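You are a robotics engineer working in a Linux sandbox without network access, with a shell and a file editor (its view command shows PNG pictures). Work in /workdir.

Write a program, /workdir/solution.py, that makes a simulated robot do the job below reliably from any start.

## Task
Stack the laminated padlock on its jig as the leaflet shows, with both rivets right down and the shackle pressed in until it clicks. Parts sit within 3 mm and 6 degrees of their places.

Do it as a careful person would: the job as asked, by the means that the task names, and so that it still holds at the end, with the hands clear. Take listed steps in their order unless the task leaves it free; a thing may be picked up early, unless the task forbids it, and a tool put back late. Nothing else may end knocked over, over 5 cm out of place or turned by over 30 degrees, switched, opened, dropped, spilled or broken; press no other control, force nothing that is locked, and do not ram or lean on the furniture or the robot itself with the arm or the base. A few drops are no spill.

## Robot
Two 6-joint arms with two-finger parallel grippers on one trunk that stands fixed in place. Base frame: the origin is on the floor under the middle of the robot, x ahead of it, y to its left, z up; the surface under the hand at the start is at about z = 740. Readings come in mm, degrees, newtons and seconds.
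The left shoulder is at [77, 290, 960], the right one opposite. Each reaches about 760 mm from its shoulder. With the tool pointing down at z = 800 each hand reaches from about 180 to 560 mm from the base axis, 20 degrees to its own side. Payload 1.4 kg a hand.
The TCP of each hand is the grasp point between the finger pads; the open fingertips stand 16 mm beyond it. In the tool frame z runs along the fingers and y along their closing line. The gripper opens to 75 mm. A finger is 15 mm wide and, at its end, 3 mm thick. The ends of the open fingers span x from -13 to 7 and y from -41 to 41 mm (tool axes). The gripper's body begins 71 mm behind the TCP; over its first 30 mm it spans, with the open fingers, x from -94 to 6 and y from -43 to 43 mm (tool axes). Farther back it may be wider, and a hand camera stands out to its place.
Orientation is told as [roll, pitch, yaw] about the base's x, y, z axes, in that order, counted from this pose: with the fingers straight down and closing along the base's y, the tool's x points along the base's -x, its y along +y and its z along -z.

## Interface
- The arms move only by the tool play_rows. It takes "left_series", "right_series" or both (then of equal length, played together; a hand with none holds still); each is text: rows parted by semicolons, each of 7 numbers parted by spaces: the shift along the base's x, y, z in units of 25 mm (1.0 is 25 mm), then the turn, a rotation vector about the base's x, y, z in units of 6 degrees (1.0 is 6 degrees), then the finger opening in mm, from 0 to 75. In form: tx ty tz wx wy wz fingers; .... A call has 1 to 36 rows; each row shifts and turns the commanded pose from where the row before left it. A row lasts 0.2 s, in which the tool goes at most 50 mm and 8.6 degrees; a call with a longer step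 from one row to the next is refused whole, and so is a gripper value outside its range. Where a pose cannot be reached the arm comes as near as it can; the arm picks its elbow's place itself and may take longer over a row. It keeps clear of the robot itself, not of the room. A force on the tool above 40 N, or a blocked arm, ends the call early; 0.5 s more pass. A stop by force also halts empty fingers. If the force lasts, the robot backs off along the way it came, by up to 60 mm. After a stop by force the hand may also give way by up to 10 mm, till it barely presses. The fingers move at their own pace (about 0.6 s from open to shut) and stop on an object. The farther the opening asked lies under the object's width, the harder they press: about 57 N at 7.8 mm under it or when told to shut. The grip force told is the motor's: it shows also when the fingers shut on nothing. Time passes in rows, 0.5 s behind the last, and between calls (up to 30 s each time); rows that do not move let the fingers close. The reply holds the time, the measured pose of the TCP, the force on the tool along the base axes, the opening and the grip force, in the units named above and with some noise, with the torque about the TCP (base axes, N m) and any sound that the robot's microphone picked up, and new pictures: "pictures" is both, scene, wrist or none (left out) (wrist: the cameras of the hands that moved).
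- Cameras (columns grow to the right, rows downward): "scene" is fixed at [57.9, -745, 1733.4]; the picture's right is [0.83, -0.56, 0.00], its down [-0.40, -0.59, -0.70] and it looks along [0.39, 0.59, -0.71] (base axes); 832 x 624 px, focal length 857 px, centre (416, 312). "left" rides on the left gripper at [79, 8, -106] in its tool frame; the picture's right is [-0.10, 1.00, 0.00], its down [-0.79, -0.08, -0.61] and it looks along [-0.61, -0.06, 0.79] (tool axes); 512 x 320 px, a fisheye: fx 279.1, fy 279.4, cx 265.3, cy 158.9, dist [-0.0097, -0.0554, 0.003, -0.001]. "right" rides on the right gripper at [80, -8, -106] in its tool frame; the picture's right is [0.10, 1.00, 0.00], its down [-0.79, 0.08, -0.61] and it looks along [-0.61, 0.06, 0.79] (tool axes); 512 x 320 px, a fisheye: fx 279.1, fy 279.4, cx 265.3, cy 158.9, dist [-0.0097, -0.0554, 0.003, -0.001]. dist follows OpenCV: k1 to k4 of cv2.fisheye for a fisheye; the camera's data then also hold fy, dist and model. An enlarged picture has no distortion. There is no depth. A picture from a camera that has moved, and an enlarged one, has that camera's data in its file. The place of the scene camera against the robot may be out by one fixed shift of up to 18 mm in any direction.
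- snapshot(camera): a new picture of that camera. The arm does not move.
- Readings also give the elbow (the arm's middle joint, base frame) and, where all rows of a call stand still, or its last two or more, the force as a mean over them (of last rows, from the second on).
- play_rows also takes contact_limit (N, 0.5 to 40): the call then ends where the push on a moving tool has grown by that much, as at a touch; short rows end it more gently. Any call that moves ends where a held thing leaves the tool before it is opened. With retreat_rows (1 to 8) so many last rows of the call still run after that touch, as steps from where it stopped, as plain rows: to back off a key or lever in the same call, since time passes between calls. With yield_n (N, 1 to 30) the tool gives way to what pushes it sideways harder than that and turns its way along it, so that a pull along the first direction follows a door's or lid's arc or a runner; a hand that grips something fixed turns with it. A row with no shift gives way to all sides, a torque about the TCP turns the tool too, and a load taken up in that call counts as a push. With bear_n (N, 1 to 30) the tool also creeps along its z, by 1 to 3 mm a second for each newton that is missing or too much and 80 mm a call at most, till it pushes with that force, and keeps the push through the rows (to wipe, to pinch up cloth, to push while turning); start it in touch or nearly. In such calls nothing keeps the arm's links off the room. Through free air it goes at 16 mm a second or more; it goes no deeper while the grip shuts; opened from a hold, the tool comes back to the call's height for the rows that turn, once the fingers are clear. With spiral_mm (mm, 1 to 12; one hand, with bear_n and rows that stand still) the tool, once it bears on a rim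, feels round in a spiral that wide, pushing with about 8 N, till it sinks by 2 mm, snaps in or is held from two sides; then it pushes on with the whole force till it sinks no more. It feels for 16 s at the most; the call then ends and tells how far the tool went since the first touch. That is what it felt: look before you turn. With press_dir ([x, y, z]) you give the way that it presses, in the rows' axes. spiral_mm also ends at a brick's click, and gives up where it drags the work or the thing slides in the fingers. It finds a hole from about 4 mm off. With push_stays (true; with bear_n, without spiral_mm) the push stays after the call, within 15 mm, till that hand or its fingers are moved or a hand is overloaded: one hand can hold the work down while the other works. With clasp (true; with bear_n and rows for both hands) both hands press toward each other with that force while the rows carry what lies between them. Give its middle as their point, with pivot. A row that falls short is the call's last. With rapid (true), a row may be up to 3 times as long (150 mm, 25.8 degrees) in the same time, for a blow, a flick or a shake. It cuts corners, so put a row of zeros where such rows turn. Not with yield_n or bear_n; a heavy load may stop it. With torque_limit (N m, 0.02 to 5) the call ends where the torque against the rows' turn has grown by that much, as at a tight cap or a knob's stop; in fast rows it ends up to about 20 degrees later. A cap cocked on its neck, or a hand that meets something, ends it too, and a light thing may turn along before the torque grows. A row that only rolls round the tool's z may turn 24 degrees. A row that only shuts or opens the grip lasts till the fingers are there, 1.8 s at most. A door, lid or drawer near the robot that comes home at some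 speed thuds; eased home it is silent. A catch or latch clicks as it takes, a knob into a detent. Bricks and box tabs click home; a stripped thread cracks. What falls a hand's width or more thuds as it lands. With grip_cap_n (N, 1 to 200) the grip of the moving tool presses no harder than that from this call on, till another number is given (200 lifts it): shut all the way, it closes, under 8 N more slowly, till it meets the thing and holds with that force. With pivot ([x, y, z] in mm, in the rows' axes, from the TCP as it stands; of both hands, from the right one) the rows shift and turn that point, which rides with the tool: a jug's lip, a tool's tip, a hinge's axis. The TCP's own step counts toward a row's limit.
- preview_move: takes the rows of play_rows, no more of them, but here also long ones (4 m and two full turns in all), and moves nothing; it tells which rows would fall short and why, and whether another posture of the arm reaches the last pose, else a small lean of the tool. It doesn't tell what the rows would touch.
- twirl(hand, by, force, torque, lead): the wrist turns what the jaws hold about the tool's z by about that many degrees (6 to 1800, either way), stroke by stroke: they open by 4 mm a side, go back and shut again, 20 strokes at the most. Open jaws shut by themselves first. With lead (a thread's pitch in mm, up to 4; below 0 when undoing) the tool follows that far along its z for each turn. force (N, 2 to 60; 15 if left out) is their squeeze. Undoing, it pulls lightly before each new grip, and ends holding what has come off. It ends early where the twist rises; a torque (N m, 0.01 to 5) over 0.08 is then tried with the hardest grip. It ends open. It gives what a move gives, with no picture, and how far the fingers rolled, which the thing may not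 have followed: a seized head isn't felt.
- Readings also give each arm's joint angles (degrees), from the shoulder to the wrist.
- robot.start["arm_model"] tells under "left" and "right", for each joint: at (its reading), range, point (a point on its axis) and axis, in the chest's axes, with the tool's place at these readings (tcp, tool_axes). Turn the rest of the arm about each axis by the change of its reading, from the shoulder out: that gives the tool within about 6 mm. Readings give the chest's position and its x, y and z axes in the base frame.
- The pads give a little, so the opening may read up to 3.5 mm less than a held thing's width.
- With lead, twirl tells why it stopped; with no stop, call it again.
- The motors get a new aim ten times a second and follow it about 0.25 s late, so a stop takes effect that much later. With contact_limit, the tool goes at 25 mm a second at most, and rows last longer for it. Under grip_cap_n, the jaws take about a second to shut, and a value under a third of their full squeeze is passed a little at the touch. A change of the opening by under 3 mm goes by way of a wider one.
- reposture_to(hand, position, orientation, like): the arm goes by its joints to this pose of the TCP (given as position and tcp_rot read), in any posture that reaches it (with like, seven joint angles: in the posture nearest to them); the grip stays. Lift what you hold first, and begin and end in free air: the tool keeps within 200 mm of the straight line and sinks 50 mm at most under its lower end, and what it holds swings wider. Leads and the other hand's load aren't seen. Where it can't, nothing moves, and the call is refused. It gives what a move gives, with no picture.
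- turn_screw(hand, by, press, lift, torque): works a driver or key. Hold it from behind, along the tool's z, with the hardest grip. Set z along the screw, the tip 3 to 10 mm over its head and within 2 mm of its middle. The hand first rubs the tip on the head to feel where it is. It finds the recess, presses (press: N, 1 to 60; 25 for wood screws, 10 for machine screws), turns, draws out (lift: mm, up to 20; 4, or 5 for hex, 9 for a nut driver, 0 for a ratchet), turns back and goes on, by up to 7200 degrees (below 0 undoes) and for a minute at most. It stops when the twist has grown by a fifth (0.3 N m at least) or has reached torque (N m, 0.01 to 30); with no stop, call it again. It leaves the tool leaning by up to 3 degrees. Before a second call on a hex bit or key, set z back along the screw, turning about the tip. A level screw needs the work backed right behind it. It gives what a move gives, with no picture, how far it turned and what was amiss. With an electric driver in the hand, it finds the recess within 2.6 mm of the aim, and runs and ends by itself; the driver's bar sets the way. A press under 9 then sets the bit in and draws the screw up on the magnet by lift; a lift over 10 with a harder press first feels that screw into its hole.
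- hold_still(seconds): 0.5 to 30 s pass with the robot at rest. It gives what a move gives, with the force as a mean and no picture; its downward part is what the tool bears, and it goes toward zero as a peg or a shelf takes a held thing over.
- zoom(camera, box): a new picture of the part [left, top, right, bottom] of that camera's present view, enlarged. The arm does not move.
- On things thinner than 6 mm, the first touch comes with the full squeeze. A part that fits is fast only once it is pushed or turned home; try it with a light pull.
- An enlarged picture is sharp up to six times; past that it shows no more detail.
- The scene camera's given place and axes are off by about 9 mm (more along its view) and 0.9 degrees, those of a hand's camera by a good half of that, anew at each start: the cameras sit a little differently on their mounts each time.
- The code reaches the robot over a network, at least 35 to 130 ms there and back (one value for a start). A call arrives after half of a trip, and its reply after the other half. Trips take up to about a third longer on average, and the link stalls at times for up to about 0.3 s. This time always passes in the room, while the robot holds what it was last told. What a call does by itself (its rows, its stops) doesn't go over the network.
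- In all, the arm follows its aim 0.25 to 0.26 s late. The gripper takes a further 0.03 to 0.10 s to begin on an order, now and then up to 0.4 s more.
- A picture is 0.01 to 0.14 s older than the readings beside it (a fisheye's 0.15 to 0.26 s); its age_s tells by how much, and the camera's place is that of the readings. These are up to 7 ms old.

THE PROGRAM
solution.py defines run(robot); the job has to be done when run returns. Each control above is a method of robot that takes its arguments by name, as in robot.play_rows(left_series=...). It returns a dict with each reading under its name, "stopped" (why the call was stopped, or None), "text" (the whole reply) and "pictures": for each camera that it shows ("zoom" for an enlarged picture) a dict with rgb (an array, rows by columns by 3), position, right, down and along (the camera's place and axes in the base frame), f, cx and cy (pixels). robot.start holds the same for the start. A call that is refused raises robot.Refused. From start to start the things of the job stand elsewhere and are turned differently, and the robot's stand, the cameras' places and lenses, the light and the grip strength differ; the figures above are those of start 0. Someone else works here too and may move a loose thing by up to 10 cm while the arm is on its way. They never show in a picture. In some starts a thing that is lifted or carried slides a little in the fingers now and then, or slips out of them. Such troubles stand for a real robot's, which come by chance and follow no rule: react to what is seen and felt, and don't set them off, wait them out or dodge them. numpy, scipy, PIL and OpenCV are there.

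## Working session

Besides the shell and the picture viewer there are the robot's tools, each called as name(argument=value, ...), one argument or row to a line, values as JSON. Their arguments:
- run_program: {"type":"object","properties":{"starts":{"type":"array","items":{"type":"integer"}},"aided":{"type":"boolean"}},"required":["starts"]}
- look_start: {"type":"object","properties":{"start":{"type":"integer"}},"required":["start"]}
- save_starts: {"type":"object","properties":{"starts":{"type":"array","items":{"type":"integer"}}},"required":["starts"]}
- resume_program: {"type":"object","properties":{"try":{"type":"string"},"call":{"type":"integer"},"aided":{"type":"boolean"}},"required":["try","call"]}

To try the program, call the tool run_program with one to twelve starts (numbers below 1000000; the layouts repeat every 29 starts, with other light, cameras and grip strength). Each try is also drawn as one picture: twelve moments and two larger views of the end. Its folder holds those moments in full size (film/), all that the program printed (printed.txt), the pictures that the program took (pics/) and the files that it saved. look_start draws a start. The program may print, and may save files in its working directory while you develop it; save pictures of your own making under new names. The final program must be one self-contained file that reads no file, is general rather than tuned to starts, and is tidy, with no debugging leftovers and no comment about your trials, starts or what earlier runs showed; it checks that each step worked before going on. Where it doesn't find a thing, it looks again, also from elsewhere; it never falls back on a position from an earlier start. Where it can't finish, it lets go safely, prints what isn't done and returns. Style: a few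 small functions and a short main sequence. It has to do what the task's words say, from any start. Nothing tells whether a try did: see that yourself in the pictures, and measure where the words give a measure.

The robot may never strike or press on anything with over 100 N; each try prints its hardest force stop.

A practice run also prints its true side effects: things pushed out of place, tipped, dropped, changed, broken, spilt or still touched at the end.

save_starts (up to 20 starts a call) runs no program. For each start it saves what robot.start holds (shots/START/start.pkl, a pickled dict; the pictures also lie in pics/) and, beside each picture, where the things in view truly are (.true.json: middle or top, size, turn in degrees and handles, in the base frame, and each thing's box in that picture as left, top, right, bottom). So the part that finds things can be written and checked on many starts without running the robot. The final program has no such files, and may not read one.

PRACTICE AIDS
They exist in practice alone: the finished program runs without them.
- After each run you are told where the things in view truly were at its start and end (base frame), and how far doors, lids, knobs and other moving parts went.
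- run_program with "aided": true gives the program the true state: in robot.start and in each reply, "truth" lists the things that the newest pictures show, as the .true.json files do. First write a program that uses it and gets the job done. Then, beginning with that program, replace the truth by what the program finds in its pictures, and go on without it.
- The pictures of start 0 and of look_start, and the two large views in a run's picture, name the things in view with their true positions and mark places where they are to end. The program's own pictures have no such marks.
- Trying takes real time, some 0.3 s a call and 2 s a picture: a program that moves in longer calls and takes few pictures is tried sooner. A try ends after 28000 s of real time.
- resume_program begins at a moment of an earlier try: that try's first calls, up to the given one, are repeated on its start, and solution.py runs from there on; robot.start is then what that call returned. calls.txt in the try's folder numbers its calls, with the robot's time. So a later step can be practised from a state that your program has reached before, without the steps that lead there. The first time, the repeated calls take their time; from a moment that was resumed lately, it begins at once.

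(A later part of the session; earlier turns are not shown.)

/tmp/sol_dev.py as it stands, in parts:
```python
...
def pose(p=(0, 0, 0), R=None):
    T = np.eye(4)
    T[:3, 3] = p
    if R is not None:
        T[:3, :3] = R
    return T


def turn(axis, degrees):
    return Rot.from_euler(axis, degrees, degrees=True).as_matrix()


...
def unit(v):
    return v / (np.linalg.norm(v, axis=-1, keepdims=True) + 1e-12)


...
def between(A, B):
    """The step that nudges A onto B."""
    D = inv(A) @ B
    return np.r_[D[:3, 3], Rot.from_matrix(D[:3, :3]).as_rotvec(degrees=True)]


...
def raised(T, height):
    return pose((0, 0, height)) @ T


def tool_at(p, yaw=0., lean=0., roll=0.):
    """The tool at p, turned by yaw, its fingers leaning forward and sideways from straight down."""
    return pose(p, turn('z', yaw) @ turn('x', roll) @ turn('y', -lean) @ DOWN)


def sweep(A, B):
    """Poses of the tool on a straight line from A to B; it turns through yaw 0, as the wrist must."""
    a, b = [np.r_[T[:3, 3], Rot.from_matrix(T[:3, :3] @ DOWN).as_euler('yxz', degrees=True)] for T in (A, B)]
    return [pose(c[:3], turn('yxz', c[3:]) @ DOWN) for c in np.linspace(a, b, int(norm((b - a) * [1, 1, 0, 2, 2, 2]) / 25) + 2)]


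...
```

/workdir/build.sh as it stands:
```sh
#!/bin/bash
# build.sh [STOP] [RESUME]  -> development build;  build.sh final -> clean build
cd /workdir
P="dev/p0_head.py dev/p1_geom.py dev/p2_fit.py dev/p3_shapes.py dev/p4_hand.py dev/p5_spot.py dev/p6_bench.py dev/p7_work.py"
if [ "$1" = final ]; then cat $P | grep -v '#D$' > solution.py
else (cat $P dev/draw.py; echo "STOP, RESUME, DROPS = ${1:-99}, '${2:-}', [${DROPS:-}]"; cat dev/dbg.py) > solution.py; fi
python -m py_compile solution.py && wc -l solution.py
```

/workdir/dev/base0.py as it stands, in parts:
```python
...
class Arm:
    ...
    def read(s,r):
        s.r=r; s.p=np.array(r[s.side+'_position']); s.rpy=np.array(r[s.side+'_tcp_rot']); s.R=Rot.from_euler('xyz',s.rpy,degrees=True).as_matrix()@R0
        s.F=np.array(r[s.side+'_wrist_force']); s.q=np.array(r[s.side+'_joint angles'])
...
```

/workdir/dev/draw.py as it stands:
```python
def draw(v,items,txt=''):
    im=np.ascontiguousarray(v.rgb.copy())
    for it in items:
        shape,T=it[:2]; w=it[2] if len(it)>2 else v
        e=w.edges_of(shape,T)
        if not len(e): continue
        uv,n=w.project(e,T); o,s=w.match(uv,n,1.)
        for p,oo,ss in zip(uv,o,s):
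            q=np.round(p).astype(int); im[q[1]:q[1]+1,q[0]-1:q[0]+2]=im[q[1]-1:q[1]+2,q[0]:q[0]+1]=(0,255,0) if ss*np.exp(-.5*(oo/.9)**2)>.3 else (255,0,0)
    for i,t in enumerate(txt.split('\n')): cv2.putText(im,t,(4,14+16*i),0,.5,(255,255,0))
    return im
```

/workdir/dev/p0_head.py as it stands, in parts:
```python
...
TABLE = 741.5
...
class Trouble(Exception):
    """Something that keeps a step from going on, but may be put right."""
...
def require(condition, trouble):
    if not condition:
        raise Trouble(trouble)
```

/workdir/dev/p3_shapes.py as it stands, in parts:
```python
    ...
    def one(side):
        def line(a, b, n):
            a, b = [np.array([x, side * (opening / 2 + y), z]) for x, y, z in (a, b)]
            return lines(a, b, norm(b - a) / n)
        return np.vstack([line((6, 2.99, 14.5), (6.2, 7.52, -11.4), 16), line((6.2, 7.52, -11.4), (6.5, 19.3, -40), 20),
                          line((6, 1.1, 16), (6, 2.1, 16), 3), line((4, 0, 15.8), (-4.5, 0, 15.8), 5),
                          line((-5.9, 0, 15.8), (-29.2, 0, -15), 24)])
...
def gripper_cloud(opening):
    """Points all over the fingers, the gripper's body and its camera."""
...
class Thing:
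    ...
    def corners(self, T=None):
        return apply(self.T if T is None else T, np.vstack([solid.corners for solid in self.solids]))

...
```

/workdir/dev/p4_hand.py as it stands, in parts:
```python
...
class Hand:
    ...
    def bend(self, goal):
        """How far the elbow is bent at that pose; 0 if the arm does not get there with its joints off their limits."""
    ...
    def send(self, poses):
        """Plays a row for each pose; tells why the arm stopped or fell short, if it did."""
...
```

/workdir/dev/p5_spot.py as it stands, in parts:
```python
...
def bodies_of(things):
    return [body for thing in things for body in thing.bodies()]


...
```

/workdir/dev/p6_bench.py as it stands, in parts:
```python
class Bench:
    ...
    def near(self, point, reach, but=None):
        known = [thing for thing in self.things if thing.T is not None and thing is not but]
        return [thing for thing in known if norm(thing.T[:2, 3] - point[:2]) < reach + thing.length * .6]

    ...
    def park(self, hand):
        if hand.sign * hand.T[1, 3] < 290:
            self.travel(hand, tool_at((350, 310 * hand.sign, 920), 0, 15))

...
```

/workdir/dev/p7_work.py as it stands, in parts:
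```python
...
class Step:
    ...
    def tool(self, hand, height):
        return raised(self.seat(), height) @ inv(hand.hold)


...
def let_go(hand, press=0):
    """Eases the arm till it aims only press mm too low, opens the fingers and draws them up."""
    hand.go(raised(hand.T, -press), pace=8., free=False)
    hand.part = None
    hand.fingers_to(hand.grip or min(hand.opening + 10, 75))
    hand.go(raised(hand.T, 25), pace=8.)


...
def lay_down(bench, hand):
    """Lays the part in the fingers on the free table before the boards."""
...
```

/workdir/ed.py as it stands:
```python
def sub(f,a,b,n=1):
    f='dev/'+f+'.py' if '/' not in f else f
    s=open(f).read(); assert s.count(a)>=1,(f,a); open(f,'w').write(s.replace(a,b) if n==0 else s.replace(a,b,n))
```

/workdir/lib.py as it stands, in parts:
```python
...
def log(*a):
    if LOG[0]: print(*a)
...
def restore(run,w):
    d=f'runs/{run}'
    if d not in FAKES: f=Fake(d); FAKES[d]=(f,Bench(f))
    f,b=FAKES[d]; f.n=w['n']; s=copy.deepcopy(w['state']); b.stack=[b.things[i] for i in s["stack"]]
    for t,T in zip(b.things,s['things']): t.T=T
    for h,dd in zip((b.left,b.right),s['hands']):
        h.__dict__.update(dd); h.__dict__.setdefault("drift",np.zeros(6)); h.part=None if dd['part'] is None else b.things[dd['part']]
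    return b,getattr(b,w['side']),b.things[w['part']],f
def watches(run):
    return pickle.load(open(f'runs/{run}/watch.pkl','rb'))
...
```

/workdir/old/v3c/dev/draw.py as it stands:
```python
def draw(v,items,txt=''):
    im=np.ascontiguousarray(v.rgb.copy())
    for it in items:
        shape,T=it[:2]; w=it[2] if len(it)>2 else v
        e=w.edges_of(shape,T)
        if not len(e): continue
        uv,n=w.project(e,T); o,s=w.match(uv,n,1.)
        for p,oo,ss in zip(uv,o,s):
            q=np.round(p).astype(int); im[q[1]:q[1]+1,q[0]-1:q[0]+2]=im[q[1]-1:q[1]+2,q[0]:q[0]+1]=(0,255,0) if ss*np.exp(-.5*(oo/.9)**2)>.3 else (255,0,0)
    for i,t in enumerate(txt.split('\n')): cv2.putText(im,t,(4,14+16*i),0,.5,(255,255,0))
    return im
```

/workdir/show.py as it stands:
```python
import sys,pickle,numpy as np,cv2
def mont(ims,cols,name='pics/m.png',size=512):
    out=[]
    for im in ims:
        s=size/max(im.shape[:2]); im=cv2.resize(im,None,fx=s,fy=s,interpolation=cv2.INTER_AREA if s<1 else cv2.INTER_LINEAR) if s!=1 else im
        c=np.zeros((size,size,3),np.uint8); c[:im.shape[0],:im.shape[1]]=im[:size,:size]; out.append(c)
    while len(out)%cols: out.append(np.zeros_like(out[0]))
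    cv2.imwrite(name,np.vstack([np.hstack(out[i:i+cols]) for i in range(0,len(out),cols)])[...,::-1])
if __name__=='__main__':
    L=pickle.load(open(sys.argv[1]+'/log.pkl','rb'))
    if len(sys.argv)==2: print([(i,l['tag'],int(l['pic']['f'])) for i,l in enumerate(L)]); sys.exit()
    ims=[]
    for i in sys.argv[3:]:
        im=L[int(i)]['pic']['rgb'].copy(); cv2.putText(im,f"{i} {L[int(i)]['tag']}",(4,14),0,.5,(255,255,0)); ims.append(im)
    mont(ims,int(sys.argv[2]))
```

```bash
cd /workdir; mkdir -p old/v3d; cp -r dev old/v3d/; cat > /tmp/e.py <<'EOF'
from ed import sub
sub('p6_bench', '''    def travel(self, hand, goal):
        """Takes the hand to goal, clear over all that stands between."""
        load = np.vstack([gripper_cloud(hand.grip), *([hand.part.corners(hand.hold)] if hand.part else [])])
        boxes = np.array([(body.corners.min(0), body.corners.max(0)) for body in bodies_of(self.near(goal[:3, 3], 600, hand.part))]).reshape(-1, 2, 3)
        line, levels = sweep(hand.T, goal), []
        for T in line:
''', '''    def arched(self, hand, line):
        """These poses, raised so that the hand and its load pass clear over all that stands there."""
        load = np.vstack([gripper_cloud(hand.grip), *([hand.part.corners(hand.hold)] if hand.part else [])])
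        bodies, levels = bodies_of(self.near(line[-1][:3, 3], 600, hand.part)), []
        boxes = np.array([(body.corners.min(0), body.corners.max(0)) for body in bodies]).reshape(-1, 2, 3)
        for T in line:
''')
sub('p6_bench', '''        line = [raised(T, z - T[2, 3]) for T, z in zip(line, np.minimum(rising, falling[::-1]))]
        require(''', '''        return [raised(T, z - T[2, 3]) for T, z in zip(line, np.minimum(rising, falling[::-1]))]

    def travel(self, hand, goal):
        """Takes the hand to goal; where the straight way is beyond the wrist's range, by a lower one."""
        line = self.arched(hand, sweep(hand.T, goal))
        if not all(hand.bend(T) for T in line[1:]):
            log(' low route', [int(hand.bend(T)) for T in line])  #D
            line = self.arched(hand, [raised(T, min(hand.T[2, 3], goal[2, 3]) - T[2, 3]) for T in line])
        require(''')
sub('p4_hand', "[380, 220 * self.sign, 950]", "[400, 200 * self.sign, 880]")
sub('p7_work', '''from which it may be let go, foot that of the fingertips over its base, and lean the most that they may lean against it."""
''', '''from which it may be let go, foot that of the fingertips over its base, and lean the most that they may lean against it.
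    spoilt lists the tool's poses at which a grip has failed."""
''')
sub('p7_work', "self.part, self.guide, self.at, self.clicks = part, guide, at, clicks", "self.part, self.guide, self.at, self.clicks, self.spoilt = part, guide, at, clicks, []")
sub('p7_work', '''            yield cost + abs(yaw) / 30''', '''            cost += 7 * sum(norm(tool[:3, 3] - U[:3, 3]) < 20 and abs(tool[:3, 1] @ U[:3, 1]) > .9 for U in step.spoilt[1:])
            yield cost + abs(yaw) / 30''')
sub('p7_work', '''    require(-4.5 < hand.opening - width < 1.5, f'the {part.name} was not gripped')
''', '''    if not -4.5 < hand.opening - width < 1.5:
        step.spoilt.append(hand.T)
        raise Trouble(f'the {part.name} was not gripped')
''')
sub('p7_work', '''                lay_down(bench, hand)
            bench.park(hand)
''', '''                lay_down(bench, hand)
            elif not hand.grip:
                let_go(hand)
            bench.park(hand)
''')
sub('p4_hand', "        for k in range(5):\n            if self.miss", "        for _ in range(5):\n            if self.miss")
sub('p4_hand', "log(' settle', k, offset", "log(' settle', _, offset")
EOF
PYTHONPATH=. python /tmp/e.py
cat > t26.py <<'EOF'
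from lib import *
run='031_start13'
W=[w for w in watches(run) if w['n'] in range(528,620)]
for w in W[:6]:
    b,h,p,f=restore(run,w)
    p.T=pose((520,8,766),turn('z',90)@turn('y',47))@pose(-p.middle)
    goal=tool_at((520,20,830),86,-35)
    t=time.time()
    line=b.arched(h,sweep(h.T,goal)); print(w['n'],h.side,h.T[:3,3],[int(h.bend(T)) for T in line],[int(T[2,3]) for T in line])
    line=b.arched(h,[raised(T,min(h.T[2,3],goal[2,3])-T[2,3]) for T in line]); print('   low',[int(h.bend(T)) for T in line],[int(T[2,3]) for T in line],time.time()-t)
EOF
OMP_NUM_THREADS=1 python t26.py
```

```text
529 left [434.    56.62 952.19] [52, 0, 0, 0, 0, 0, 0, 0, 39, 58] [952, 952, 938, 925, 911, 897, 884, 870, 857, 843]
   low [76, 62, 47, 30, 0, 0, 0, 24, 44, 59] [830, 830, 830, 830, 830, 830, 830, 830, 830, 830] 0.10480475425720215
540 left [433.07  69.5  945.57] [58, 0, 0, 0, 0, 0, 0, 0, 44, 60] [945, 945, 932, 919, 907, 894, 881, 868, 855, 842]
   low [79, 66, 53, 39, 0, 0, 0, 33, 47, 61] [830, 830, 830, 830, 830, 830, 830, 830, 830, 830] 0.10663700103759766
554 left [355.44   1.97 944.56] [54, 0, 0, 0, 0, 0, 0, 0, 0, 40, 50, 59] [944, 944, 934, 923, 913, 902, 892, 882, 871, 861, 850, 840]
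   low [75, 67, 59, 52, 45, 39, 35, 35, 39, 44, 52, 60] [830, 830, 830, 830, 830, 830, 830, 830, 830, 830, 830, 830] 0.10755014419555664
566 left [361.85   5.72 946.97] [56, 0, 0, 0, 0, 0, 0, 0, 37, 49, 59] [946, 946, 935, 923, 911, 900, 888, 876, 865, 853, 841]
   low [78, 69, 60, 52, 44, 38, 36, 38, 43, 51, 60] [830, 830, 830, 830, 830, 830, 830, 830, 830, 830, 830] 0.09594488143920898
578 left [427.82   9.8  949.51] [36, 0, 0, 0, 0, 0, 0, 0, 40, 58] [949, 949, 936, 922, 909, 896, 883, 869, 856, 843]
   low [65, 52, 36, 0, 0, 0, 0, 24, 44, 59] [830, 830, 830, 830, 830, 830, 830, 830, 830, 830] 0.10998249053955078
598 left [357.61   4.78 950.59] [55, 0, 0, 0, 0, 0, 0, 0, 0, 40, 50, 59] [950, 950, 939, 928, 917, 906, 895, 884, 873, 862, 851, 840]
   low [78, 70, 62, 54, 47, 41, 37, 37, 39, 45, 52, 60] [830, 830, 830, 830, 830, 830, 830, 830, 830, 830, 830, 830] 0.10602951049804688
```

```bash
cd /workdir; cat > /tmp/e.py <<'EOF'
from ed import sub
sub('p6_bench', '''    def arched(self, hand, line):
        """These poses, raised so that the hand and its load pass clear over all that stands there."""
        load = np.vstack([gripper_cloud(hand.grip), *([hand.part.corners(hand.hold)] if hand.part else [])])
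        bodies, levels = bodies_of(self.near(line[-1][:3, 3], 600, hand.part)), []
        boxes = np.array([(body.corners.min(0), body.corners.max(0)) for body in bodies]).reshape(-1, 2, 3)
        for T in line:
''', '''    def travel(self, hand, goal):
        """Takes the hand to goal, clear over all that stands between."""
        load = np.vstack([gripper_cloud(hand.grip), *([hand.part.corners(hand.hold)] if hand.part else [])])
        boxes = np.array([(body.corners.min(0), body.corners.max(0)) for body in bodies_of(self.near(goal[:3, 3], 600, hand.part))]).reshape(-1, 2, 3)
        line, levels = [hand.T, *map(hand.within_reach, sweep(hand.T, goal)[1:-1]), goal], []
        for T in line:
''')
sub('p6_bench', '''        return [raised(T, z - T[2, 3]) for T, z in zip(line, np.minimum(rising, falling[::-1]))]

    def travel(self, hand, goal):
        """Takes the hand to goal; where the straight way is beyond the wrist's range, by a lower one."""
        line = self.arched(hand, sweep(hand.T, goal))
        if not all(hand.bend(T) for T in line[1:]):
            log(' low route', [int(hand.bend(T)) for T in line])  #D
            line = self.arched(hand, [raised(T, min(hand.T[2, 3], goal[2, 3]) - T[2, 3]) for T in line])
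        require(''', '''        line = [raised(T, z - T[2, 3]) for T, z in zip(line, np.minimum(rising, falling[::-1]))]
        require(''')
sub('p4_hand', '''    def strain(self, goal):''', '''    def drawn_in(self, T, distance):
        """T shifted toward the middle of the arm's range."""
        return pose(distance * unit([340, 230 * self.sign, 830] - T[:3, 3])) @ T

    def within_reach(self, T):
        return next((U for U in (self.drawn_in(T, distance) for distance in range(0, 200, 15)) if self.bend(U) > 30), T)

    def strain(self, goal):''')
sub('p4_hand', "self.send([pose(25 * unit([400, 200 * self.sign, 880] - self.read[:3, 3])) @ self.read] * 2)", "self.send([raised(self.drawn_in(self.read, 25), 10)] * 2)")
sub('p4_hand', "an arm that falls short is drawn back a little toward the middle of its range.", "an arm that falls short is drawn in a little.")
EOF
PYTHONPATH=. python /tmp/e.py
cat > t26.py <<'EOF'
from lib import *
run='031_start13'
W=[w for w in watches(run) if w['n'] in range(528,620)]
for w in W[:8]:
    b,h,p,f=restore(run,w)
    p.T=pose((520,8,766),turn('z',90)@turn('y',47))@pose(-p.middle)
    goal=tool_at((520,20,830),86,-35)
    t=time.time()
    def go(*line): print(w['n'],h.side,h.T[:3,3],[int(h.bend(T)) for T in line],[T[:3,3].round().astype(int).tolist() for T in line],time.time()-t)
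    h.go=go; b.travel(h,goal)
EOF
OMP_NUM_THREADS=1 python t26.py
```

```text
529 left [434.    56.62 952.19] [52, 0, 0, 0, 50, 0, 46, 34, 40, 58, 59] [[434, 57, 952], [437, 64, 952], [439, 72, 932], [439, 80, 913], [439, 88, 896], [456, 72, 881], [464, 67, 874], [492, 40, 863], [510, 24, 856], [520, 20, 844], [520, 20, 830]] 0.1776878833770752
540 left [433.07  69.5  945.57] [58, 0, 0, 50, 47, 46, 41, 39, 44, 60, 61] [[433, 69, 946], [443, 64, 946], [437, 81, 933], [438, 88, 908], [446, 83, 892], [455, 77, 882], [473, 60, 872], [491, 43, 864], [510, 25, 854], [520, 20, 843], [520, 20, 830]] 0.1478135585784912
554 left [355.44   1.97 944.56] [54, 0, 0, 0, 0, 0, 45, 0, 0, 40, 50, 59, 60] [[355, 2, 945], [369, 17, 945], [383, 19, 928], [393, 34, 918], [406, 36, 903], [419, 37, 894], [432, 38, 885], [453, 26, 876], [475, 15, 869], [490, 17, 861], [505, 18, 851], [520, 20, 840], [520, 20, 830]] 0.16079497337341309
566 left [361.85   5.72 946.97] [56, 0, 0, 0, 0, 45, 0, 41, 38, 49, 59, 60] [[362, 6, 947], [378, 7, 947], [390, 22, 935], [401, 37, 918], [415, 38, 902], [429, 39, 892], [450, 27, 881], [465, 28, 874], [488, 17, 863], [504, 19, 853], [520, 20, 842], [520, 20, 830]] 0.13555097579956055
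578 left [427.82   9.8  949.51] [36, 0, 0, 47, 46, 0, 0, 33, 41, 58, 59] [[428, 10, 950], [427, 36, 950], [430, 50, 924], [431, 63, 907], [439, 64, 891], [455, 52, 881], [472, 41, 874], [491, 30, 865], [510, 19, 855], [520, 20, 843], [520, 20, 830]] 0.1878037452697754
598 left [357.61   4.78 950.59] [55, 0, 0, 0, 0, 0, 45, 0, 0, 40, 50, 59, 60] [[358, 5, 951], [372, 6, 951], [384, 21, 940], [394, 36, 923], [407, 37, 907], [420, 38, 897], [433, 39, 888], [454, 27, 878], [476, 16, 871], [490, 17, 863], [505, 19, 852], [520, 20, 841], [520, 20, 830]] 0.15369892120361328
```

```bash
cd /workdir; cat > /tmp/e.py <<'EOF'
from ed import sub
sub('p6_bench', "levels.append(T[2, 3] + max(0, ((over * boxes[:, 1, 2]).max(1, initial=TABLE) + 20 - P[:, 2]).max()))", "levels.append(T[2, 3] + ((over * boxes[:, 1, 2]).max(1, initial=TABLE) + 20 - P[:, 2]).max())")
sub('p6_bench', "line = [raised(T, z - T[2, 3]) for T, z in", "line = [raised(T, max(0, z - T[2, 3])) for T, z in")
EOF
PYTHONPATH=. python /tmp/e.py; OMP_NUM_THREADS=1 python t26.py
```

```text
529 left [434.    56.62 952.19] [52, 48, 46, 48, 53, 43, 48, 36, 42, 59, 59] [[434, 57, 952], [437, 64, 932], [439, 72, 913], [439, 80, 896], [439, 88, 881], [456, 72, 874], [464, 67, 863], [492, 40, 856], [510, 24, 844], [520, 20, 830], [520, 20, 830]] 0.15881085395812988
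540 left [433.07  69.5  945.57] [58, 44, 53, 54, 49, 49, 42, 41, 46, 61, 61] [[433, 69, 946], [443, 64, 933], [437, 81, 908], [438, 88, 892], [446, 83, 882], [455, 77, 872], [473, 60, 864], [491, 43, 854], [510, 25, 843], [520, 20, 830], [520, 20, 830]] 0.13670730590820312
554 left [355.44   1.97 944.56] [54, 55, 48, 52, 48, 46, 47, 39, 32, 41, 51, 60, 60] [[355, 2, 945], [369, 17, 928], [383, 19, 918], [393, 34, 903], [406, 36, 894], [419, 37, 885], [432, 38, 876], [453, 26, 869], [475, 15, 861], [490, 17, 851], [505, 18, 840], [520, 20, 830], [520, 20, 830]] 0.1279594898223877
566 left [361.85   5.72 946.97] [56, 48, 49, 52, 49, 47, 38, 43, 40, 50, 60, 60] [[362, 6, 947], [378, 7, 935], [390, 22, 918], [401, 37, 902], [415, 38, 892], [429, 39, 881], [450, 27, 874], [465, 28, 863], [488, 17, 853], [504, 19, 842], [520, 20, 830], [520, 20, 830]] 0.11032223701477051
578 left [427.82   9.8  949.51] [36, 46, 47, 51, 49, 40, 35, 36, 42, 59, 59] [[428, 10, 950], [427, 36, 924], [430, 50, 907], [431, 63, 891], [439, 64, 881], [455, 52, 874], [472, 41, 865], [491, 30, 855], [510, 19, 843], [520, 20, 830], [520, 20, 830]] 0.1682894229888916
598 left [357.61   4.78 950.59] [55, 48, 50, 53, 49, 47, 47, 40, 32, 42, 51, 60, 60] [[358, 5, 951], [372, 6, 940], [384, 21, 923], [394, 36, 907], [407, 37, 897], [420, 38, 888], [433, 39, 878], [454, 27, 871], [476, 16, 863], [490, 17, 852], [505, 19, 841], [520, 20, 830], [520, 20, 830]] 0.12264895439147949
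```

```bash
cd /workdir; ./build.sh; tail -c 3000 solution.py | head -5; grep -n "^STOP" solution.py
```

```text
1468 solution.py
= None if d['part'] is None else bench.things[d['part']]
class Spy:
    def __init__(self, robot):
        self.robot, self.start, self.Refused = robot, robot.start, robot.Refused
        if RESUME: self.start = pickle.load(open(RESUME, 'rb'))[2]
1385:STOP, RESUME, DROPS = 99, '', []
```

run_program(
  starts=[100,101,102,103,104,105,106,107,108,109],
)

```text
start 100: the program ran to its end; ended at 528 s after 482 calls; force stops 0; side effects: none; picture: runs/032_start100/film.png
truly, at the start (base frame, mm): keyhole plate middle [465.0, 83.0, 760.0], turned -91.0 degrees; core plate middle [462.0, 166.0, 760.0], turned -90.0 degrees; core plate middle [587.0, 72.0, 760.0], turned -89.0 degrees; core plate middle [525.0, 160.0, 760.0], turned -93.0 degrees; latch plate middle [590.0, 166.0, 760.0], turned -90.0 degrees; shackle plate middle [526.0, 70.0, 760.0], turned -90.0 degrees; lock cylinder middle [491.0, -164.0, 758.0], turned -68.0 degrees; locking bar middle [514.0, -217.0, 750.0], turned -93.0 degrees; rivet middle [476.0, -255.0, 765.0], turned -90.0 degrees; rivet middle [524.0, -255.0, 765.0], turned -90.0 degrees; shackle middle [562.0, -184.0, 780.0], turned -90.0 degrees; lock case middle [458.0, -384.0, 761.0], turned -86.0 degrees; dead bolt middle [536.0, -374.0, 757.0], turned -90.0 degrees; cover plate middle [608.0, -384.0, 759.0], turned -90.0 degrees; bolt keep middle [536.0, -458.0, 758.0], turned -90.0 degrees
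truly, at the end (base frame, mm): keyhole plate middle [506.0, -47.0, 758.0], turned -90.0 degrees; core plate middle [506.0, -47.0, 773.0], turned -90.0 degrees; core plate middle [506.0, -47.0, 763.0], turned -90.0 degrees; core plate middle [506.0, -47.0, 768.0], turned -90.0 degrees; latch plate middle [506.0, -47.0, 778.0], turned -90.0 degrees; shackle plate middle [507.0, -47.0, 784.0], turned -90.0 degrees; lock cylinder middle [506.0, -47.0, 771.0], turned -73.0 degrees; locking bar middle [507.0, -47.0, 778.0], turned -90.0 degrees; rivet middle [497.0, -22.0, 773.0], turned -89.0 degrees; rivet middle [516.0, -72.0, 773.0], turned -90.0 degrees; shackle middle [507.0, -47.0, 793.0], turned -90.0 degrees; lock case middle [458.0, -384.0, 761.0], turned -86.0 degrees; dead bolt middle [536.0, -374.0, 757.0], turned -90.0 degrees; bolt keep middle [536.0, -458.0, 758.0], turned -90.0 degrees; cover plate middle [608.0, -384.0, 759.0], turned -90.0 degrees

start 101: the program ran to its end; ended at 509 s after 460 calls; force stops 0; side effects: none; picture: runs/032_start101/film.png
truly, at the start (base frame, mm): keyhole plate middle [465.0, 66.0, 760.0], turned -83.0 degrees; core plate middle [461.0, 158.0, 760.0], turned -90.0 degrees; core plate middle [590.0, 70.0, 760.0], turned -90.0 degrees; core plate middle [526.0, 166.0, 760.0], turned -90.0 degrees; latch plate middle [590.0, 166.0, 760.0], turned -90.0 degrees; shackle plate middle [526.0, 70.0, 760.0], turned -90.0 degrees; lock cylinder middle [511.0, -212.0, 758.0], turned -122.0 degrees; locking bar middle [489.0, -164.0, 750.0], turned -82.0 degrees; rivet middle [476.0, -255.0, 765.0], turned -90.0 degrees; rivet middle [524.0, -255.0, 765.0], turned -90.0 degrees; shackle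 middle [562.0, -184.0, 780.0], turned -90.0 degrees; lock case middle [458.0, -384.0, 761.0], turned -86.0 degrees; dead bolt middle [536.0, -374.0, 757.0], turned -90.0 degrees; cover plate middle [608.0, -384.0, 759.0], turned -90.0 degrees; bolt keep middle [536.0, -458.0, 758.0], turned -90.0 degrees
truly, at the end (base frame, mm): keyhole plate middle [506.0, -47.0, 758.0], turned -90.0 degrees; core plate middle [506.0, -47.0, 763.0], turned -90.0 degrees; core plate middle [506.0, -47.0, 773.0], turned -90.0 degrees; core plate middle [506.0, -47.0, 768.0], turned -90.0 degrees; latch plate middle [506.0, -47.0, 778.0], turned -90.0 degrees; shackle plate middle [506.0, -48.0, 784.0], turned -90.0 degrees; lock cylinder middle [506.0, -47.0, 771.0], turned -125.0 degrees; locking bar middle [506.0, -47.0, 778.0], turned -89.0 degrees; rivet middle [497.0, -22.0, 773.0], turned -90.0 degrees; rivet middle [516.0, -72.0, 773.0], turned -90.0 degrees; shackle middle [506.0, -48.0, 793.0], turned -90.0 degrees; lock case middle [458.0, -384.0, 761.0], turned -86.0 degrees; dead bolt middle [536.0, -374.0, 757.0], turned -90.0 degrees; bolt keep middle [536.0, -458.0, 758.0], turned -90.0 degrees; cover plate middle [608.0, -384.0, 759.0], turned -90.0 degrees; white lever middle [466.0, -723.0, 759.0], turned -90.0 degrees

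start 102: the program ran to its end; ended at 556 s after 483 calls; force stops 0; side effects: none; picture: runs/032_start102/film.png
truly, at the start (base frame, mm): keyhole plate middle [463.0, 81.0, 760.0], turned -87.0 degrees; core plate middle [462.0, 166.0, 760.0], turned -90.0 degrees; core plate middle [590.0, 81.0, 760.0], turned -93.0 degrees; core plate middle [526.0, 166.0, 760.0], turned -90.0 degrees; latch plate middle [590.0, 166.0, 760.0], turned -90.0 degrees; shackle plate middle [526.0, 70.0, 760.0], turned -90.0 degrees; lock cylinder middle [532.0, -180.0, 758.0], turned -82.0 degrees; locking bar middle [513.0, -220.0, 750.0], turned -124.0 degrees; rivet middle [476.0, -255.0, 765.0], turned -90.0 degrees; rivet middle [524.0, -255.0, 765.0], turned -90.0 degrees; shackle middle [562.0, -184.0, 780.0], turned -90.0 degrees; lock case middle [458.0, -384.0, 761.0], turned -86.0 degrees; dead bolt middle [536.0, -374.0, 757.0], turned -90.0 degrees
truly, at the end (base frame, mm): keyhole plate middle [506.0, -47.0, 758.0], turned -90.0 degrees; core plate middle [506.0, -47.0, 768.0], turned -90.0 degrees; core plate middle [506.0, -47.0, 763.0], turned -90.0 degrees; core plate middle [506.0, -47.0, 773.0], turned -90.0 degrees; latch plate middle [506.0, -47.0, 778.0], turned -90.0 degrees; shackle plate middle [506.0, -47.0, 784.0], turned -90.0 degrees; locking bar middle [506.0, -48.0, 778.0], turned -91.0 degrees; rivet middle [497.0, -22.0, 773.0], turned -90.0 degrees; rivet middle [515.0, -72.0, 773.0], turned -91.0 degrees; shackle middle [506.0, -47.0, 793.0], turned -90.0 degrees; lock case middle [458.0, -384.0, 761.0], turned -86.0 degrees; dead bolt middle [536.0, -374.0, 757.0], turned -90.0 degrees; bolt keep middle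 [536.0, -458.0, 758.0], turned -90.0 degrees; cover plate middle [608.0, -384.0, 759.0], turned -90.0 degrees

start 103: the program ran to its end; ended at 507 s after 424 calls; force stops 0; side effects: none; picture: runs/032_start103/film.png
truly, at the start (base frame, mm): keyhole plate middle [462.0, 70.0, 760.0], turned -90.0 degrees; core plate middle [462.0, 166.0, 760.0], turned -90.0 degrees; core plate middle [590.0, 70.0, 760.0], turned -90.0 degrees; core plate middle [529.0, 162.0, 760.0], turned -96.0 degrees; latch plate middle [590.0, 166.0, 760.0], turned -90.0 degrees; shackle plate middle [526.0, 70.0, 760.0], turned -90.0 degrees; lock cylinder middle [494.0, -170.0, 758.0], turned -106.0 degrees; locking bar middle [526.0, -209.0, 750.0], turned -94.0 degrees; rivet middle [476.0, -255.0, 765.0], turned -90.0 degrees; rivet middle [524.0, -255.0, 765.0], turned -90.0 degrees; shackle middle [562.0, -184.0, 780.0], turned -90.0 degrees; lock case middle [458.0, -384.0, 761.0], turned -86.0 degrees; dead bolt middle [536.0, -374.0, 757.0], turned -90.0 degrees; cover plate middle [608.0, -384.0, 759.0], turned -90.0 degrees
truly, at the end (base frame, mm): keyhole plate middle [506.0, -47.0, 758.0], turned -90.0 degrees; core plate middle [506.0, -47.0, 768.0], turned -90.0 degrees; core plate middle [506.0, -47.0, 773.0], turned -90.0 degrees; core plate middle [506.0, -47.0, 763.0], turned -90.0 degrees; latch plate middle [506.0, -47.0, 778.0], turned -90.0 degrees; shackle plate middle [506.0, -47.0, 784.0], turned -90.0 degrees; lock cylinder middle [506.0, -47.0, 771.0], turned -107.0 degrees; locking bar middle [506.0, -46.0, 778.0], turned -91.0 degrees; rivet middle [497.0, -22.0, 773.0], turned -90.0 degrees; rivet middle [516.0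, -72.0, 773.0], turned -91.0 degrees; shackle middle [506.0, -47.0, 793.0], turned -90.0 degrees; lock case middle [458.0, -384.0, 761.0], turned -86.0 degrees; dead bolt middle [536.0, -374.0, 757.0], turned -90.0 degrees; bolt keep middle [536.0, -458.0, 758.0], turned -90.0 degrees; cover plate middle [608.0, -384.0, 759.0], turned -90.0 degrees

start 104: the program ran to its end; ended at 534 s after 439 calls; force stops 0; side effects: none; picture: runs/032_start104/film.png
truly, at the start (base frame, mm): keyhole plate middle [463.0, 74.0, 760.0], turned -89.0 degrees; core plate middle [463.0, 161.0, 760.0], turned -89.0 degrees; core plate middle [590.0, 70.0, 760.0], turned -90.0 degrees; core plate middle [524.0, 166.0, 760.0], turned -82.0 degrees; latch plate middle [590.0, 166.0, 760.0], turned -90.0 degrees; shackle plate middle [526.0, 70.0, 760.0], turned -90.0 degrees; lock cylinder middle [504.0, -157.0, 758.0], turned -95.0 degrees; locking bar middle [562.0, -241.0, 750.0], turned -114.0 degrees; rivet middle [476.0, -255.0, 765.0], turned -90.0 degrees; rivet middle [524.0, -255.0, 765.0], turned -90.0 degrees; shackle middle [562.0, -184.0, 780.0], turned -90.0 degrees; lock case middle [458.0, -384.0, 761.0], turned -86.0 degrees; dead bolt middle [536.0, -374.0, 757.0], turned -90.0 degrees
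truly, at the end (base frame, mm): keyhole plate middle [506.0, -48.0, 758.0], turned -90.0 degrees; core plate middle [506.0, -47.0, 763.0], turned -90.0 degrees; core plate middle [506.0, -47.0, 773.0], turned -91.0 degrees; core plate middle [506.0, -47.0, 768.0], turned -91.0 degrees; latch plate middle [506.0, -47.0, 778.0], turned -91.0 degrees; shackle plate middle [506.0, -47.0, 784.0], turned -91.0 degrees; rivet middle [497.0, -22.0, 773.0], turned -91.0 degrees; rivet middle [516.0, -72.0, 773.0], turned -91.0 degrees; shackle middle [506.0, -47.0, 793.0], turned -90.0 degrees; lock case middle [458.0, -384.0, 761.0], turned -86.0 degrees; dead bolt middle [536.0, -374.0, 757.0], turned -90.0 degrees; bolt keep middle [536.0, -458.0, 758.0], turned -90.0 degrees; cover plate middle [608.0, -384.0, 759.0], turned -90.0 degrees

start 105: the program ran to its end; ended at 496 s after 428 calls; force stops 0; side effects: none; picture: runs/032_start105/film.png
truly, at the start (base frame, mm): keyhole plate middle [463.0, 69.0, 760.0], turned -95.0 degrees; core plate middle [464.0, 151.0, 760.0], turned -92.0 degrees; core plate middle [590.0, 70.0, 760.0], turned -90.0 degrees; core plate middle [526.0, 166.0, 760.0], turned -90.0 degrees; latch plate middle [587.0, 167.0, 760.0], turned -89.0 degrees; shackle plate middle [526.0, 70.0, 760.0], turned -90.0 degrees; lock cylinder middle [506.0, -167.0, 758.0], turned -71.0 degrees; locking bar middle [510.0, -217.0, 750.0], turned -94.0 degrees; rivet middle [524.0, -255.0, 765.0], turned -90.0 degrees; shackle middle [562.0, -184.0, 780.0], turned -90.0 degrees; lock case middle [458.0, -384.0, 761.0], turned -86.0 degrees; dead bolt middle [536.0, -374.0, 757.0], turned -90.0 degrees; cover plate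 middle [608.0, -384.0, 759.0], turned -90.0 degrees; bolt keep middle [536.0, -458.0, 758.0], turned -90.0 degrees
truly, at the end (base frame, mm): keyhole plate middle [506.0, -47.0, 758.0], turned -90.0 degrees; core plate middle [506.0, -47.0, 763.0], turned -90.0 degrees; core plate middle [506.0, -47.0, 773.0], turned -90.0 degrees; core plate middle [506.0, -47.0, 768.0], turned -90.0 degrees; latch plate middle [506.0, -47.0, 778.0], turned -90.0 degrees; shackle plate middle [506.0, -47.0, 784.0], turned -90.0 degrees; locking bar middle [506.0, -47.0, 778.0], turned -90.0 degrees; rivet middle [496.0, -22.0, 773.0], turned -90.0 degrees; rivet middle [516.0, -72.0, 773.0], turned -90.0 degrees; shackle middle [506.0, -47.0, 793.0], turned -90.0 degrees; lock case middle [458.0, -384.0, 761.0], turned -86.0 degrees; dead bolt middle [536.0, -374.0, 757.0], turned -90.0 degrees; bolt keep middle [536.0, -458.0, 758.0], turned -90.0 degrees; cover plate middle [608.0, -384.0, 759.0], turned -90.0 degrees

start 106: the program ran to its end; ended at 537 s after 481 calls; force stops 0; side effects: none; picture: runs/032_start106/film.png
truly, at the start (base frame, mm): keyhole plate middle [462.0, 70.0, 760.0], turned -90.0 degrees; core plate middle [462.0, 166.0, 760.0], turned -90.0 degrees; core plate middle [587.0, 79.0, 760.0], turned -87.0 degrees; core plate middle [526.0, 166.0, 760.0], turned -90.0 degrees; latch plate middle [590.0, 166.0, 760.0], turned -90.0 degrees; shackle plate middle [526.0, 70.0, 760.0], turned -90.0 degrees; lock cylinder middle [523.0, -212.0, 758.0], turned -104.0 degrees; locking bar middle [569.0, -246.0, 750.0], turned -66.0 degrees; rivet middle [476.0, -255.0, 765.0], turned -90.0 degrees; rivet middle [524.0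, -255.0, 765.0], turned -90.0 degrees; shackle middle [562.0, -184.0, 780.0], turned -90.0 degrees; lock case middle [458.0, -384.0, 761.0], turned -86.0 degrees; dead bolt middle [536.0, -374.0, 757.0], turned -90.0 degrees; cover plate middle [608.0, -384.0, 759.0], turned -90.0 degrees; bolt keep middle [536.0, -458.0, 758.0], turned -90.0 degrees
truly, at the end (base frame, mm): keyhole plate middle [506.0, -47.0, 758.0], turned -90.0 degrees; core plate middle [506.0, -47.0, 768.0], turned -90.0 degrees; core plate middle [506.0, -47.0, 763.0], turned -90.0 degrees; core plate middle [506.0, -47.0, 773.0], turned -90.0 degrees; latch plate middle [506.0, -47.0, 778.0], turned -90.0 degrees; shackle plate middle [506.0, -47.0, 784.0], turned -90.0 degrees; lock cylinder middle [506.0, -47.0, 771.0], turned -105.0 degrees; locking bar middle [506.0, -47.0, 778.0], turned -90.0 degrees; rivet middle [497.0, -22.0, 773.0], turned -90.0 degrees; rivet middle [516.0, -72.0, 773.0], turned -90.0 degrees; shackle middle [506.0, -47.0, 793.0], turned -90.0 degrees; lock case middle [458.0, -384.0, 761.0], turned -86.0 degrees; dead bolt middle [536.0, -374.0, 757.0], turned -90.0 degrees; bolt keep middle [536.0, -458.0, 758.0], turned -90.0 degrees; cover plate middle [608.0, -384.0, 759.0], turned -90.0 degrees

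start 107: the program ran to its end; ended at 617 s after 589 calls; force stops 0; side effects: none; picture: runs/032_start107/film.png
truly, at the start (base frame, mm): keyhole plate middle [462.0, 70.0, 760.0], turned -90.0 degrees; core plate middle [462.0, 166.0, 760.0], turned -90.0 degrees; core plate middle [590.0, 70.0, 760.0], turned -90.0 degrees; core plate middle [525.0, 155.0, 760.0], turned -89.0 degrees; latch plate middle [590.0, 152.0, 760.0], turned -87.0 degrees; shackle plate middle [527.0, 75.0, 760.0], turned -92.0 degrees; lock cylinder middle [517.0, -180.0, 758.0], turned -75.0 degrees; locking bar middle [479.0, -176.0, 750.0], turned -73.0 degrees; rivet middle [476.0, -255.0, 765.0], turned -90.0 degrees; rivet middle [524.0, -255.0, 765.0], turned -90.0 degrees; shackle middle [562.0, -184.0, 780.0], turned -90.0 degrees; lock case middle [458.0, -384.0, 761.0], turned -86.0 degrees; dead bolt middle [536.0, -374.0, 757.0], turned -90.0 degrees
truly, at the end (base frame, mm): keyhole plate middle [506.0, -48.0, 758.0], turned -90.0 degrees; core plate middle [506.0, -47.0, 768.0], turned -90.0 degrees; core plate middle [506.0, -47.0, 773.0], turned -90.0 degrees; core plate middle [506.0, -48.0, 763.0], turned -90.0 degrees; latch plate middle [506.0, -47.0, 778.0], turned -90.0 degrees; shackle plate middle [506.0, -48.0, 784.0], turned -90.0 degrees; locking bar middle [506.0, -47.0, 778.0], turned -91.0 degrees; rivet middle [496.0, -23.0, 773.0], turned -89.0 degrees; rivet middle [515.0, -73.0, 773.0], turned -89.0 degrees; shackle middle [506.0, -48.0, 793.0], turned -89.0 degrees; lock case middle [458.0, -384.0, 761.0], turned -86.0 degrees; dead bolt middle [536.0, -374.0, 757.0], turned -90.0 degrees; bolt keep middle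 [536.0, -458.0, 758.0], turned -90.0 degrees; cover plate middle [608.0, -384.0, 759.0], turned -90.0 degrees
Trying again: stopped in row 8 (right hand): the held thing left the tool; the commanded pose is now the measured one.

start 108: the program ran to its end; ended at 479 s after 390 calls; force stops 0; side effects: none; picture: runs/032_start108/film.png
truly, at the start (base frame, mm): keyhole plate middle [462.0, 86.0, 760.0], turned -93.0 degrees; core plate middle [462.0, 166.0, 760.0], turned -90.0 degrees; core plate middle [590.0, 70.0, 760.0], turned -90.0 degrees; core plate middle [526.0, 166.0, 760.0], turned -90.0 degrees; latch plate middle [590.0, 166.0, 760.0], turned -90.0 degrees; shackle plate middle [526.0, 70.0, 760.0], turned -90.0 degrees; lock cylinder middle [514.0, -186.0, 758.0], turned -101.0 degrees; locking bar middle [480.0, -168.0, 750.0], turned -90.0 degrees; rivet middle [476.0, -255.0, 765.0], turned -90.0 degrees; rivet middle [524.0, -255.0, 765.0], turned -90.0 degrees; shackle middle [562.0, -184.0, 780.0], turned -90.0 degrees; lock case middle [458.0, -384.0, 761.0], turned -86.0 degrees; dead bolt middle [536.0, -374.0, 757.0], turned -90.0 degrees
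truly, at the end (base frame, mm): keyhole plate middle [506.0, -47.0, 758.0], turned -90.0 degrees; core plate middle [506.0, -47.0, 763.0], turned -90.0 degrees; core plate middle [506.0, -47.0, 773.0], turned -90.0 degrees; core plate middle [506.0, -47.0, 768.0], turned -90.0 degrees; latch plate middle [506.0, -47.0, 778.0], turned -90.0 degrees; shackle plate middle [506.0, -48.0, 784.0], turned -90.0 degrees; lock cylinder middle [506.0, -47.0, 771.0], turned -99.0 degrees; locking bar middle [506.0, -47.0, 778.0], turned -90.0 degrees; rivet middle [497.0, -22.0, 773.0], turned -90.0 degrees; rivet middle [516.0, -72.0, 773.0], turned -90.0 degrees; shackle middle [506.0, -48.0, 793.0], turned -90.0 degrees; lock case middle [458.0, -384.0, 761.0], turned -86.0 degrees; dead bolt middle [536.0, -374.0, 757.0], turned -90.0 degrees; bolt keep middle [536.0, -458.0, 758.0], turned -90.0 degrees; cover plate middle [608.0, -384.0, 759.0], turned -90.0 degrees

start 109: the program ran to its end; ended at 576 s after 473 calls; force stops 0; side effects: none; picture: runs/032_start109/film.png
truly, at the start (base frame, mm): keyhole plate middle [462.0, 70.0, 760.0], turned -90.0 degrees; core plate middle [462.0, 166.0, 760.0], turned -90.0 degrees; core plate middle [590.0, 70.0, 760.0], turned -90.0 degrees; core plate middle [526.0, 166.0, 760.0], turned -90.0 degrees; latch plate middle [590.0, 162.0, 760.0], turned -90.0 degrees; shackle plate middle [528.0, 72.0, 760.0], turned -88.0 degrees; lock cylinder middle [532.0, -176.0, 758.0], turned -79.0 degrees; locking bar middle [484.0, -171.0, 750.0], turned -110.0 degrees; rivet middle [476.0, -255.0, 765.0], turned -90.0 degrees; rivet middle [524.0, -255.0, 765.0], turned -90.0 degrees; shackle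 middle [562.0, -184.0, 780.0], turned -90.0 degrees; lock case middle [458.0, -384.0, 761.0], turned -86.0 degrees; dead bolt middle [536.0, -374.0, 757.0], turned -90.0 degrees; cover plate middle [608.0, -384.0, 759.0], turned -90.0 degrees
truly, at the end (base frame, mm): keyhole plate middle [506.0, -47.0, 758.0], turned -90.0 degrees; core plate middle [506.0, -47.0, 763.0], turned -90.0 degrees; core plate middle [506.0, -47.0, 773.0], turned -90.0 degrees; core plate middle [506.0, -47.0, 768.0], turned -90.0 degrees; latch plate middle [506.0, -47.0, 778.0], turned -90.0 degrees; shackle plate middle [506.0, -47.0, 784.0], turned -90.0 degrees; locking bar middle [507.0, -47.0, 778.0], turned -90.0 degrees; rivet middle [497.0, -22.0, 773.0], turned -90.0 degrees; rivet middle [515.0, -72.0, 773.0], turned -91.0 degrees; shackle middle [506.0, -47.0, 793.0], turned -90.0 degrees; lock case middle [458.0, -384.0, 761.0], turned -86.0 degrees; dead bolt middle [536.0, -374.0, 757.0], turned -90.0 degrees; bolt keep middle [536.0, -458.0, 758.0], turned -90.0 degrees; cover plate middle [608.0, -384.0, 759.0], turned -90.0 degrees
Trying again: stopped in row 8 (left hand): the held thing left the tool; the commanded pose is now the measured one.
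Trying again: stopped in row 11 (left hand): the held thing left the tool; the commanded pose is now the measured one.
```

```bash
cd /workdir; for s in 100 101 102 103 104 105 106 107 108 109; do echo "== $s: $(grep -c 'SOUND' runs/032_start$s/log.txt) sounds: $(grep -o 'SOUND .*' runs/032_start$s/log.txt | sort | uniq -c | tr '\n' ' ' | cut -c1-150)"; grep "seated" runs/032_start$s/log.txt | awk '{printf "%s ", $3}'; echo; grep TROUBLE runs/032_start$s/log.txt | cut -c1-120; done; cat st.py | head -50; python st.py 032
```

```text
== 100: 1 sounds:       1 SOUND snap 
True True True True True True True True True True True 
== 101: 1 sounds:       1 SOUND snap 
True True True True True True True True True True True 
== 102: 1 sounds:       1 SOUND snap 
True True True True True True True True True True True 
== 103: 1 sounds:       1 SOUND snap 
True True True True True True True True True True True 
== 104: 1 sounds:       1 SOUND snap 
True True True True True True True True True True True 
== 105: 1 sounds:       1 SOUND snap 
True True True True True True True True True True True 
== 106: 1 sounds:       1 SOUND snap 
True True True True True True True True True True True 
== 107: 1 sounds:       1 SOUND snap 
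True True True True True True True True True True True 
[546] TROUBLE stopped in row 8 (right hand): the held thing left the tool; the commanded pose is now the measured one
== 108: 1 sounds:       1 SOUND snap 
True True True True True True True True True True True 
== 109: 1 sounds:       1 SOUND snap 
True True True True True True True True True True True 
[169] TROUBLE stopped in row 8 (left hand): the held thing left the tool; the commanded pose is now the measured one
[231] TROUBLE stopped in row 11 (left hand): the held thing left the tool; the commanded pose is now the measured one
import re,sys,glob
for d in sorted(glob.glob(f'runs/{sys.argv[1]}*')):
    L=open(d+'/log.txt').read().split('\n'); k=None; out={}
    for l in L:
        m=re.search(r'=== STEP (\d+)',l)
        if m: k=int(m[1]); out[k]=''
        if k is None: continue
        if re.search(r' feed 0 ',l): out[k]+='f'
        if 'gripped' in l and 'TROUBLE' not in l: out[k]+='g'
        if 'TROUBLE' in l: out[k]+='!'
        if 'snap' in l: out[k]+='S'
        m=re.search(r'release at \[(.*?)\]',l)
        if m: out[k]+='(%.0f)'%float(m[1].split()[2])
    print(d[5:].replace('_start',':'),' '.join(f'{k}:{v}' for k,v in out.items()), '|', re.sub(r'\s+',' ',L[-2])[:30])
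032:100 0:gf(0) 1:gf(2) 2:gf(1) 3:gf(2) 4:gf(2) 5:gf(1) 6:gff(2) 7:gff(2) 8:gf(-0) 9:gf(3) 10:gfS(1) | [482] END cpu 87
032:101 0:gf(0) 1:gf(3) 2:gf(-0) 3:gf(-0) 4:gff(-0) 5:gf(3) 6:gf(2) 7:gf(2) 8:gf(1) 9:gf(2) 10:gf(1)S | [460] END cpu 93
032:102 0:gf(3) 1:gf(1) 2:gf(1) 3:gf(3) 4:gf(3) 5:gf(3) 6:gf(3) 7:gff(3) 8:gf(2) 9:gf(2) 10:gffS(1) | [483] END cpu 94
032:103 0:gf(3) 1:gff(1) 2:gf(1) 3:gf(1) 4:gf(2) 5:gf(2) 6:gf(2) 7:gf(1) 8:gf(1) 9:gf(2) 10:gf(1)S | [424] END cpu 82
032:104 0:gf(3) 1:gf(3) 2:gf(-0) 3:gf(3) 4:gf(3) 5:gf(2) 6:gf(2) 7:gf(2) 8:gf(3) 9:gff(2) 10:gf(2)S | [439] END cpu 86
032:105 0:gf(-0) 1:gf(-1) 2:gf(1) 3:gf(2) 4:gf(2) 5:gf(1) 6:gf(1) 7:gf(0) 8:gf(1) 9:gf(1) 10:gf(1)S | [428] END cpu 85
032:106 0:gf(0) 1:gf(0) 2:gf(-0) 3:gf(8)ff(8)f(2) 4:gf(0) 5:gf(1) 6:gf(2) 7:gf(1) 8:gf(3) 9:gf(-0) 10:gf(1)S | [481] END cpu 86
032:107 0:gf(1) 1:gf(1) 2:gf(1) 3:gf(3) 4:gf(-1) 5:gf(2) 6:gfffff(2) 7:gf(1) 8:gf(1) 9:gff(2) 10:g!gfS(0) | [589] END cpu 102
032:108 0:gf(1) 1:gf(1) 2:gf(0) 3:gf(0) 4:gf(-0) 5:gf(-0) 6:gf(1) 7:gf(0) 8:gf(2) 9:gf(1) 10:gf(1)S | [390] END cpu 79
032:109 0:gf(0) 1:gf(3) 2:gf(-0) 3:gf(2) 4:g!gf(3) 5:g!gf(-1) 6:gff(2) 7:gf(1) 8:gf(2) 9:gf(1) 10:gf(1)S | [473] END cpu 98
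```

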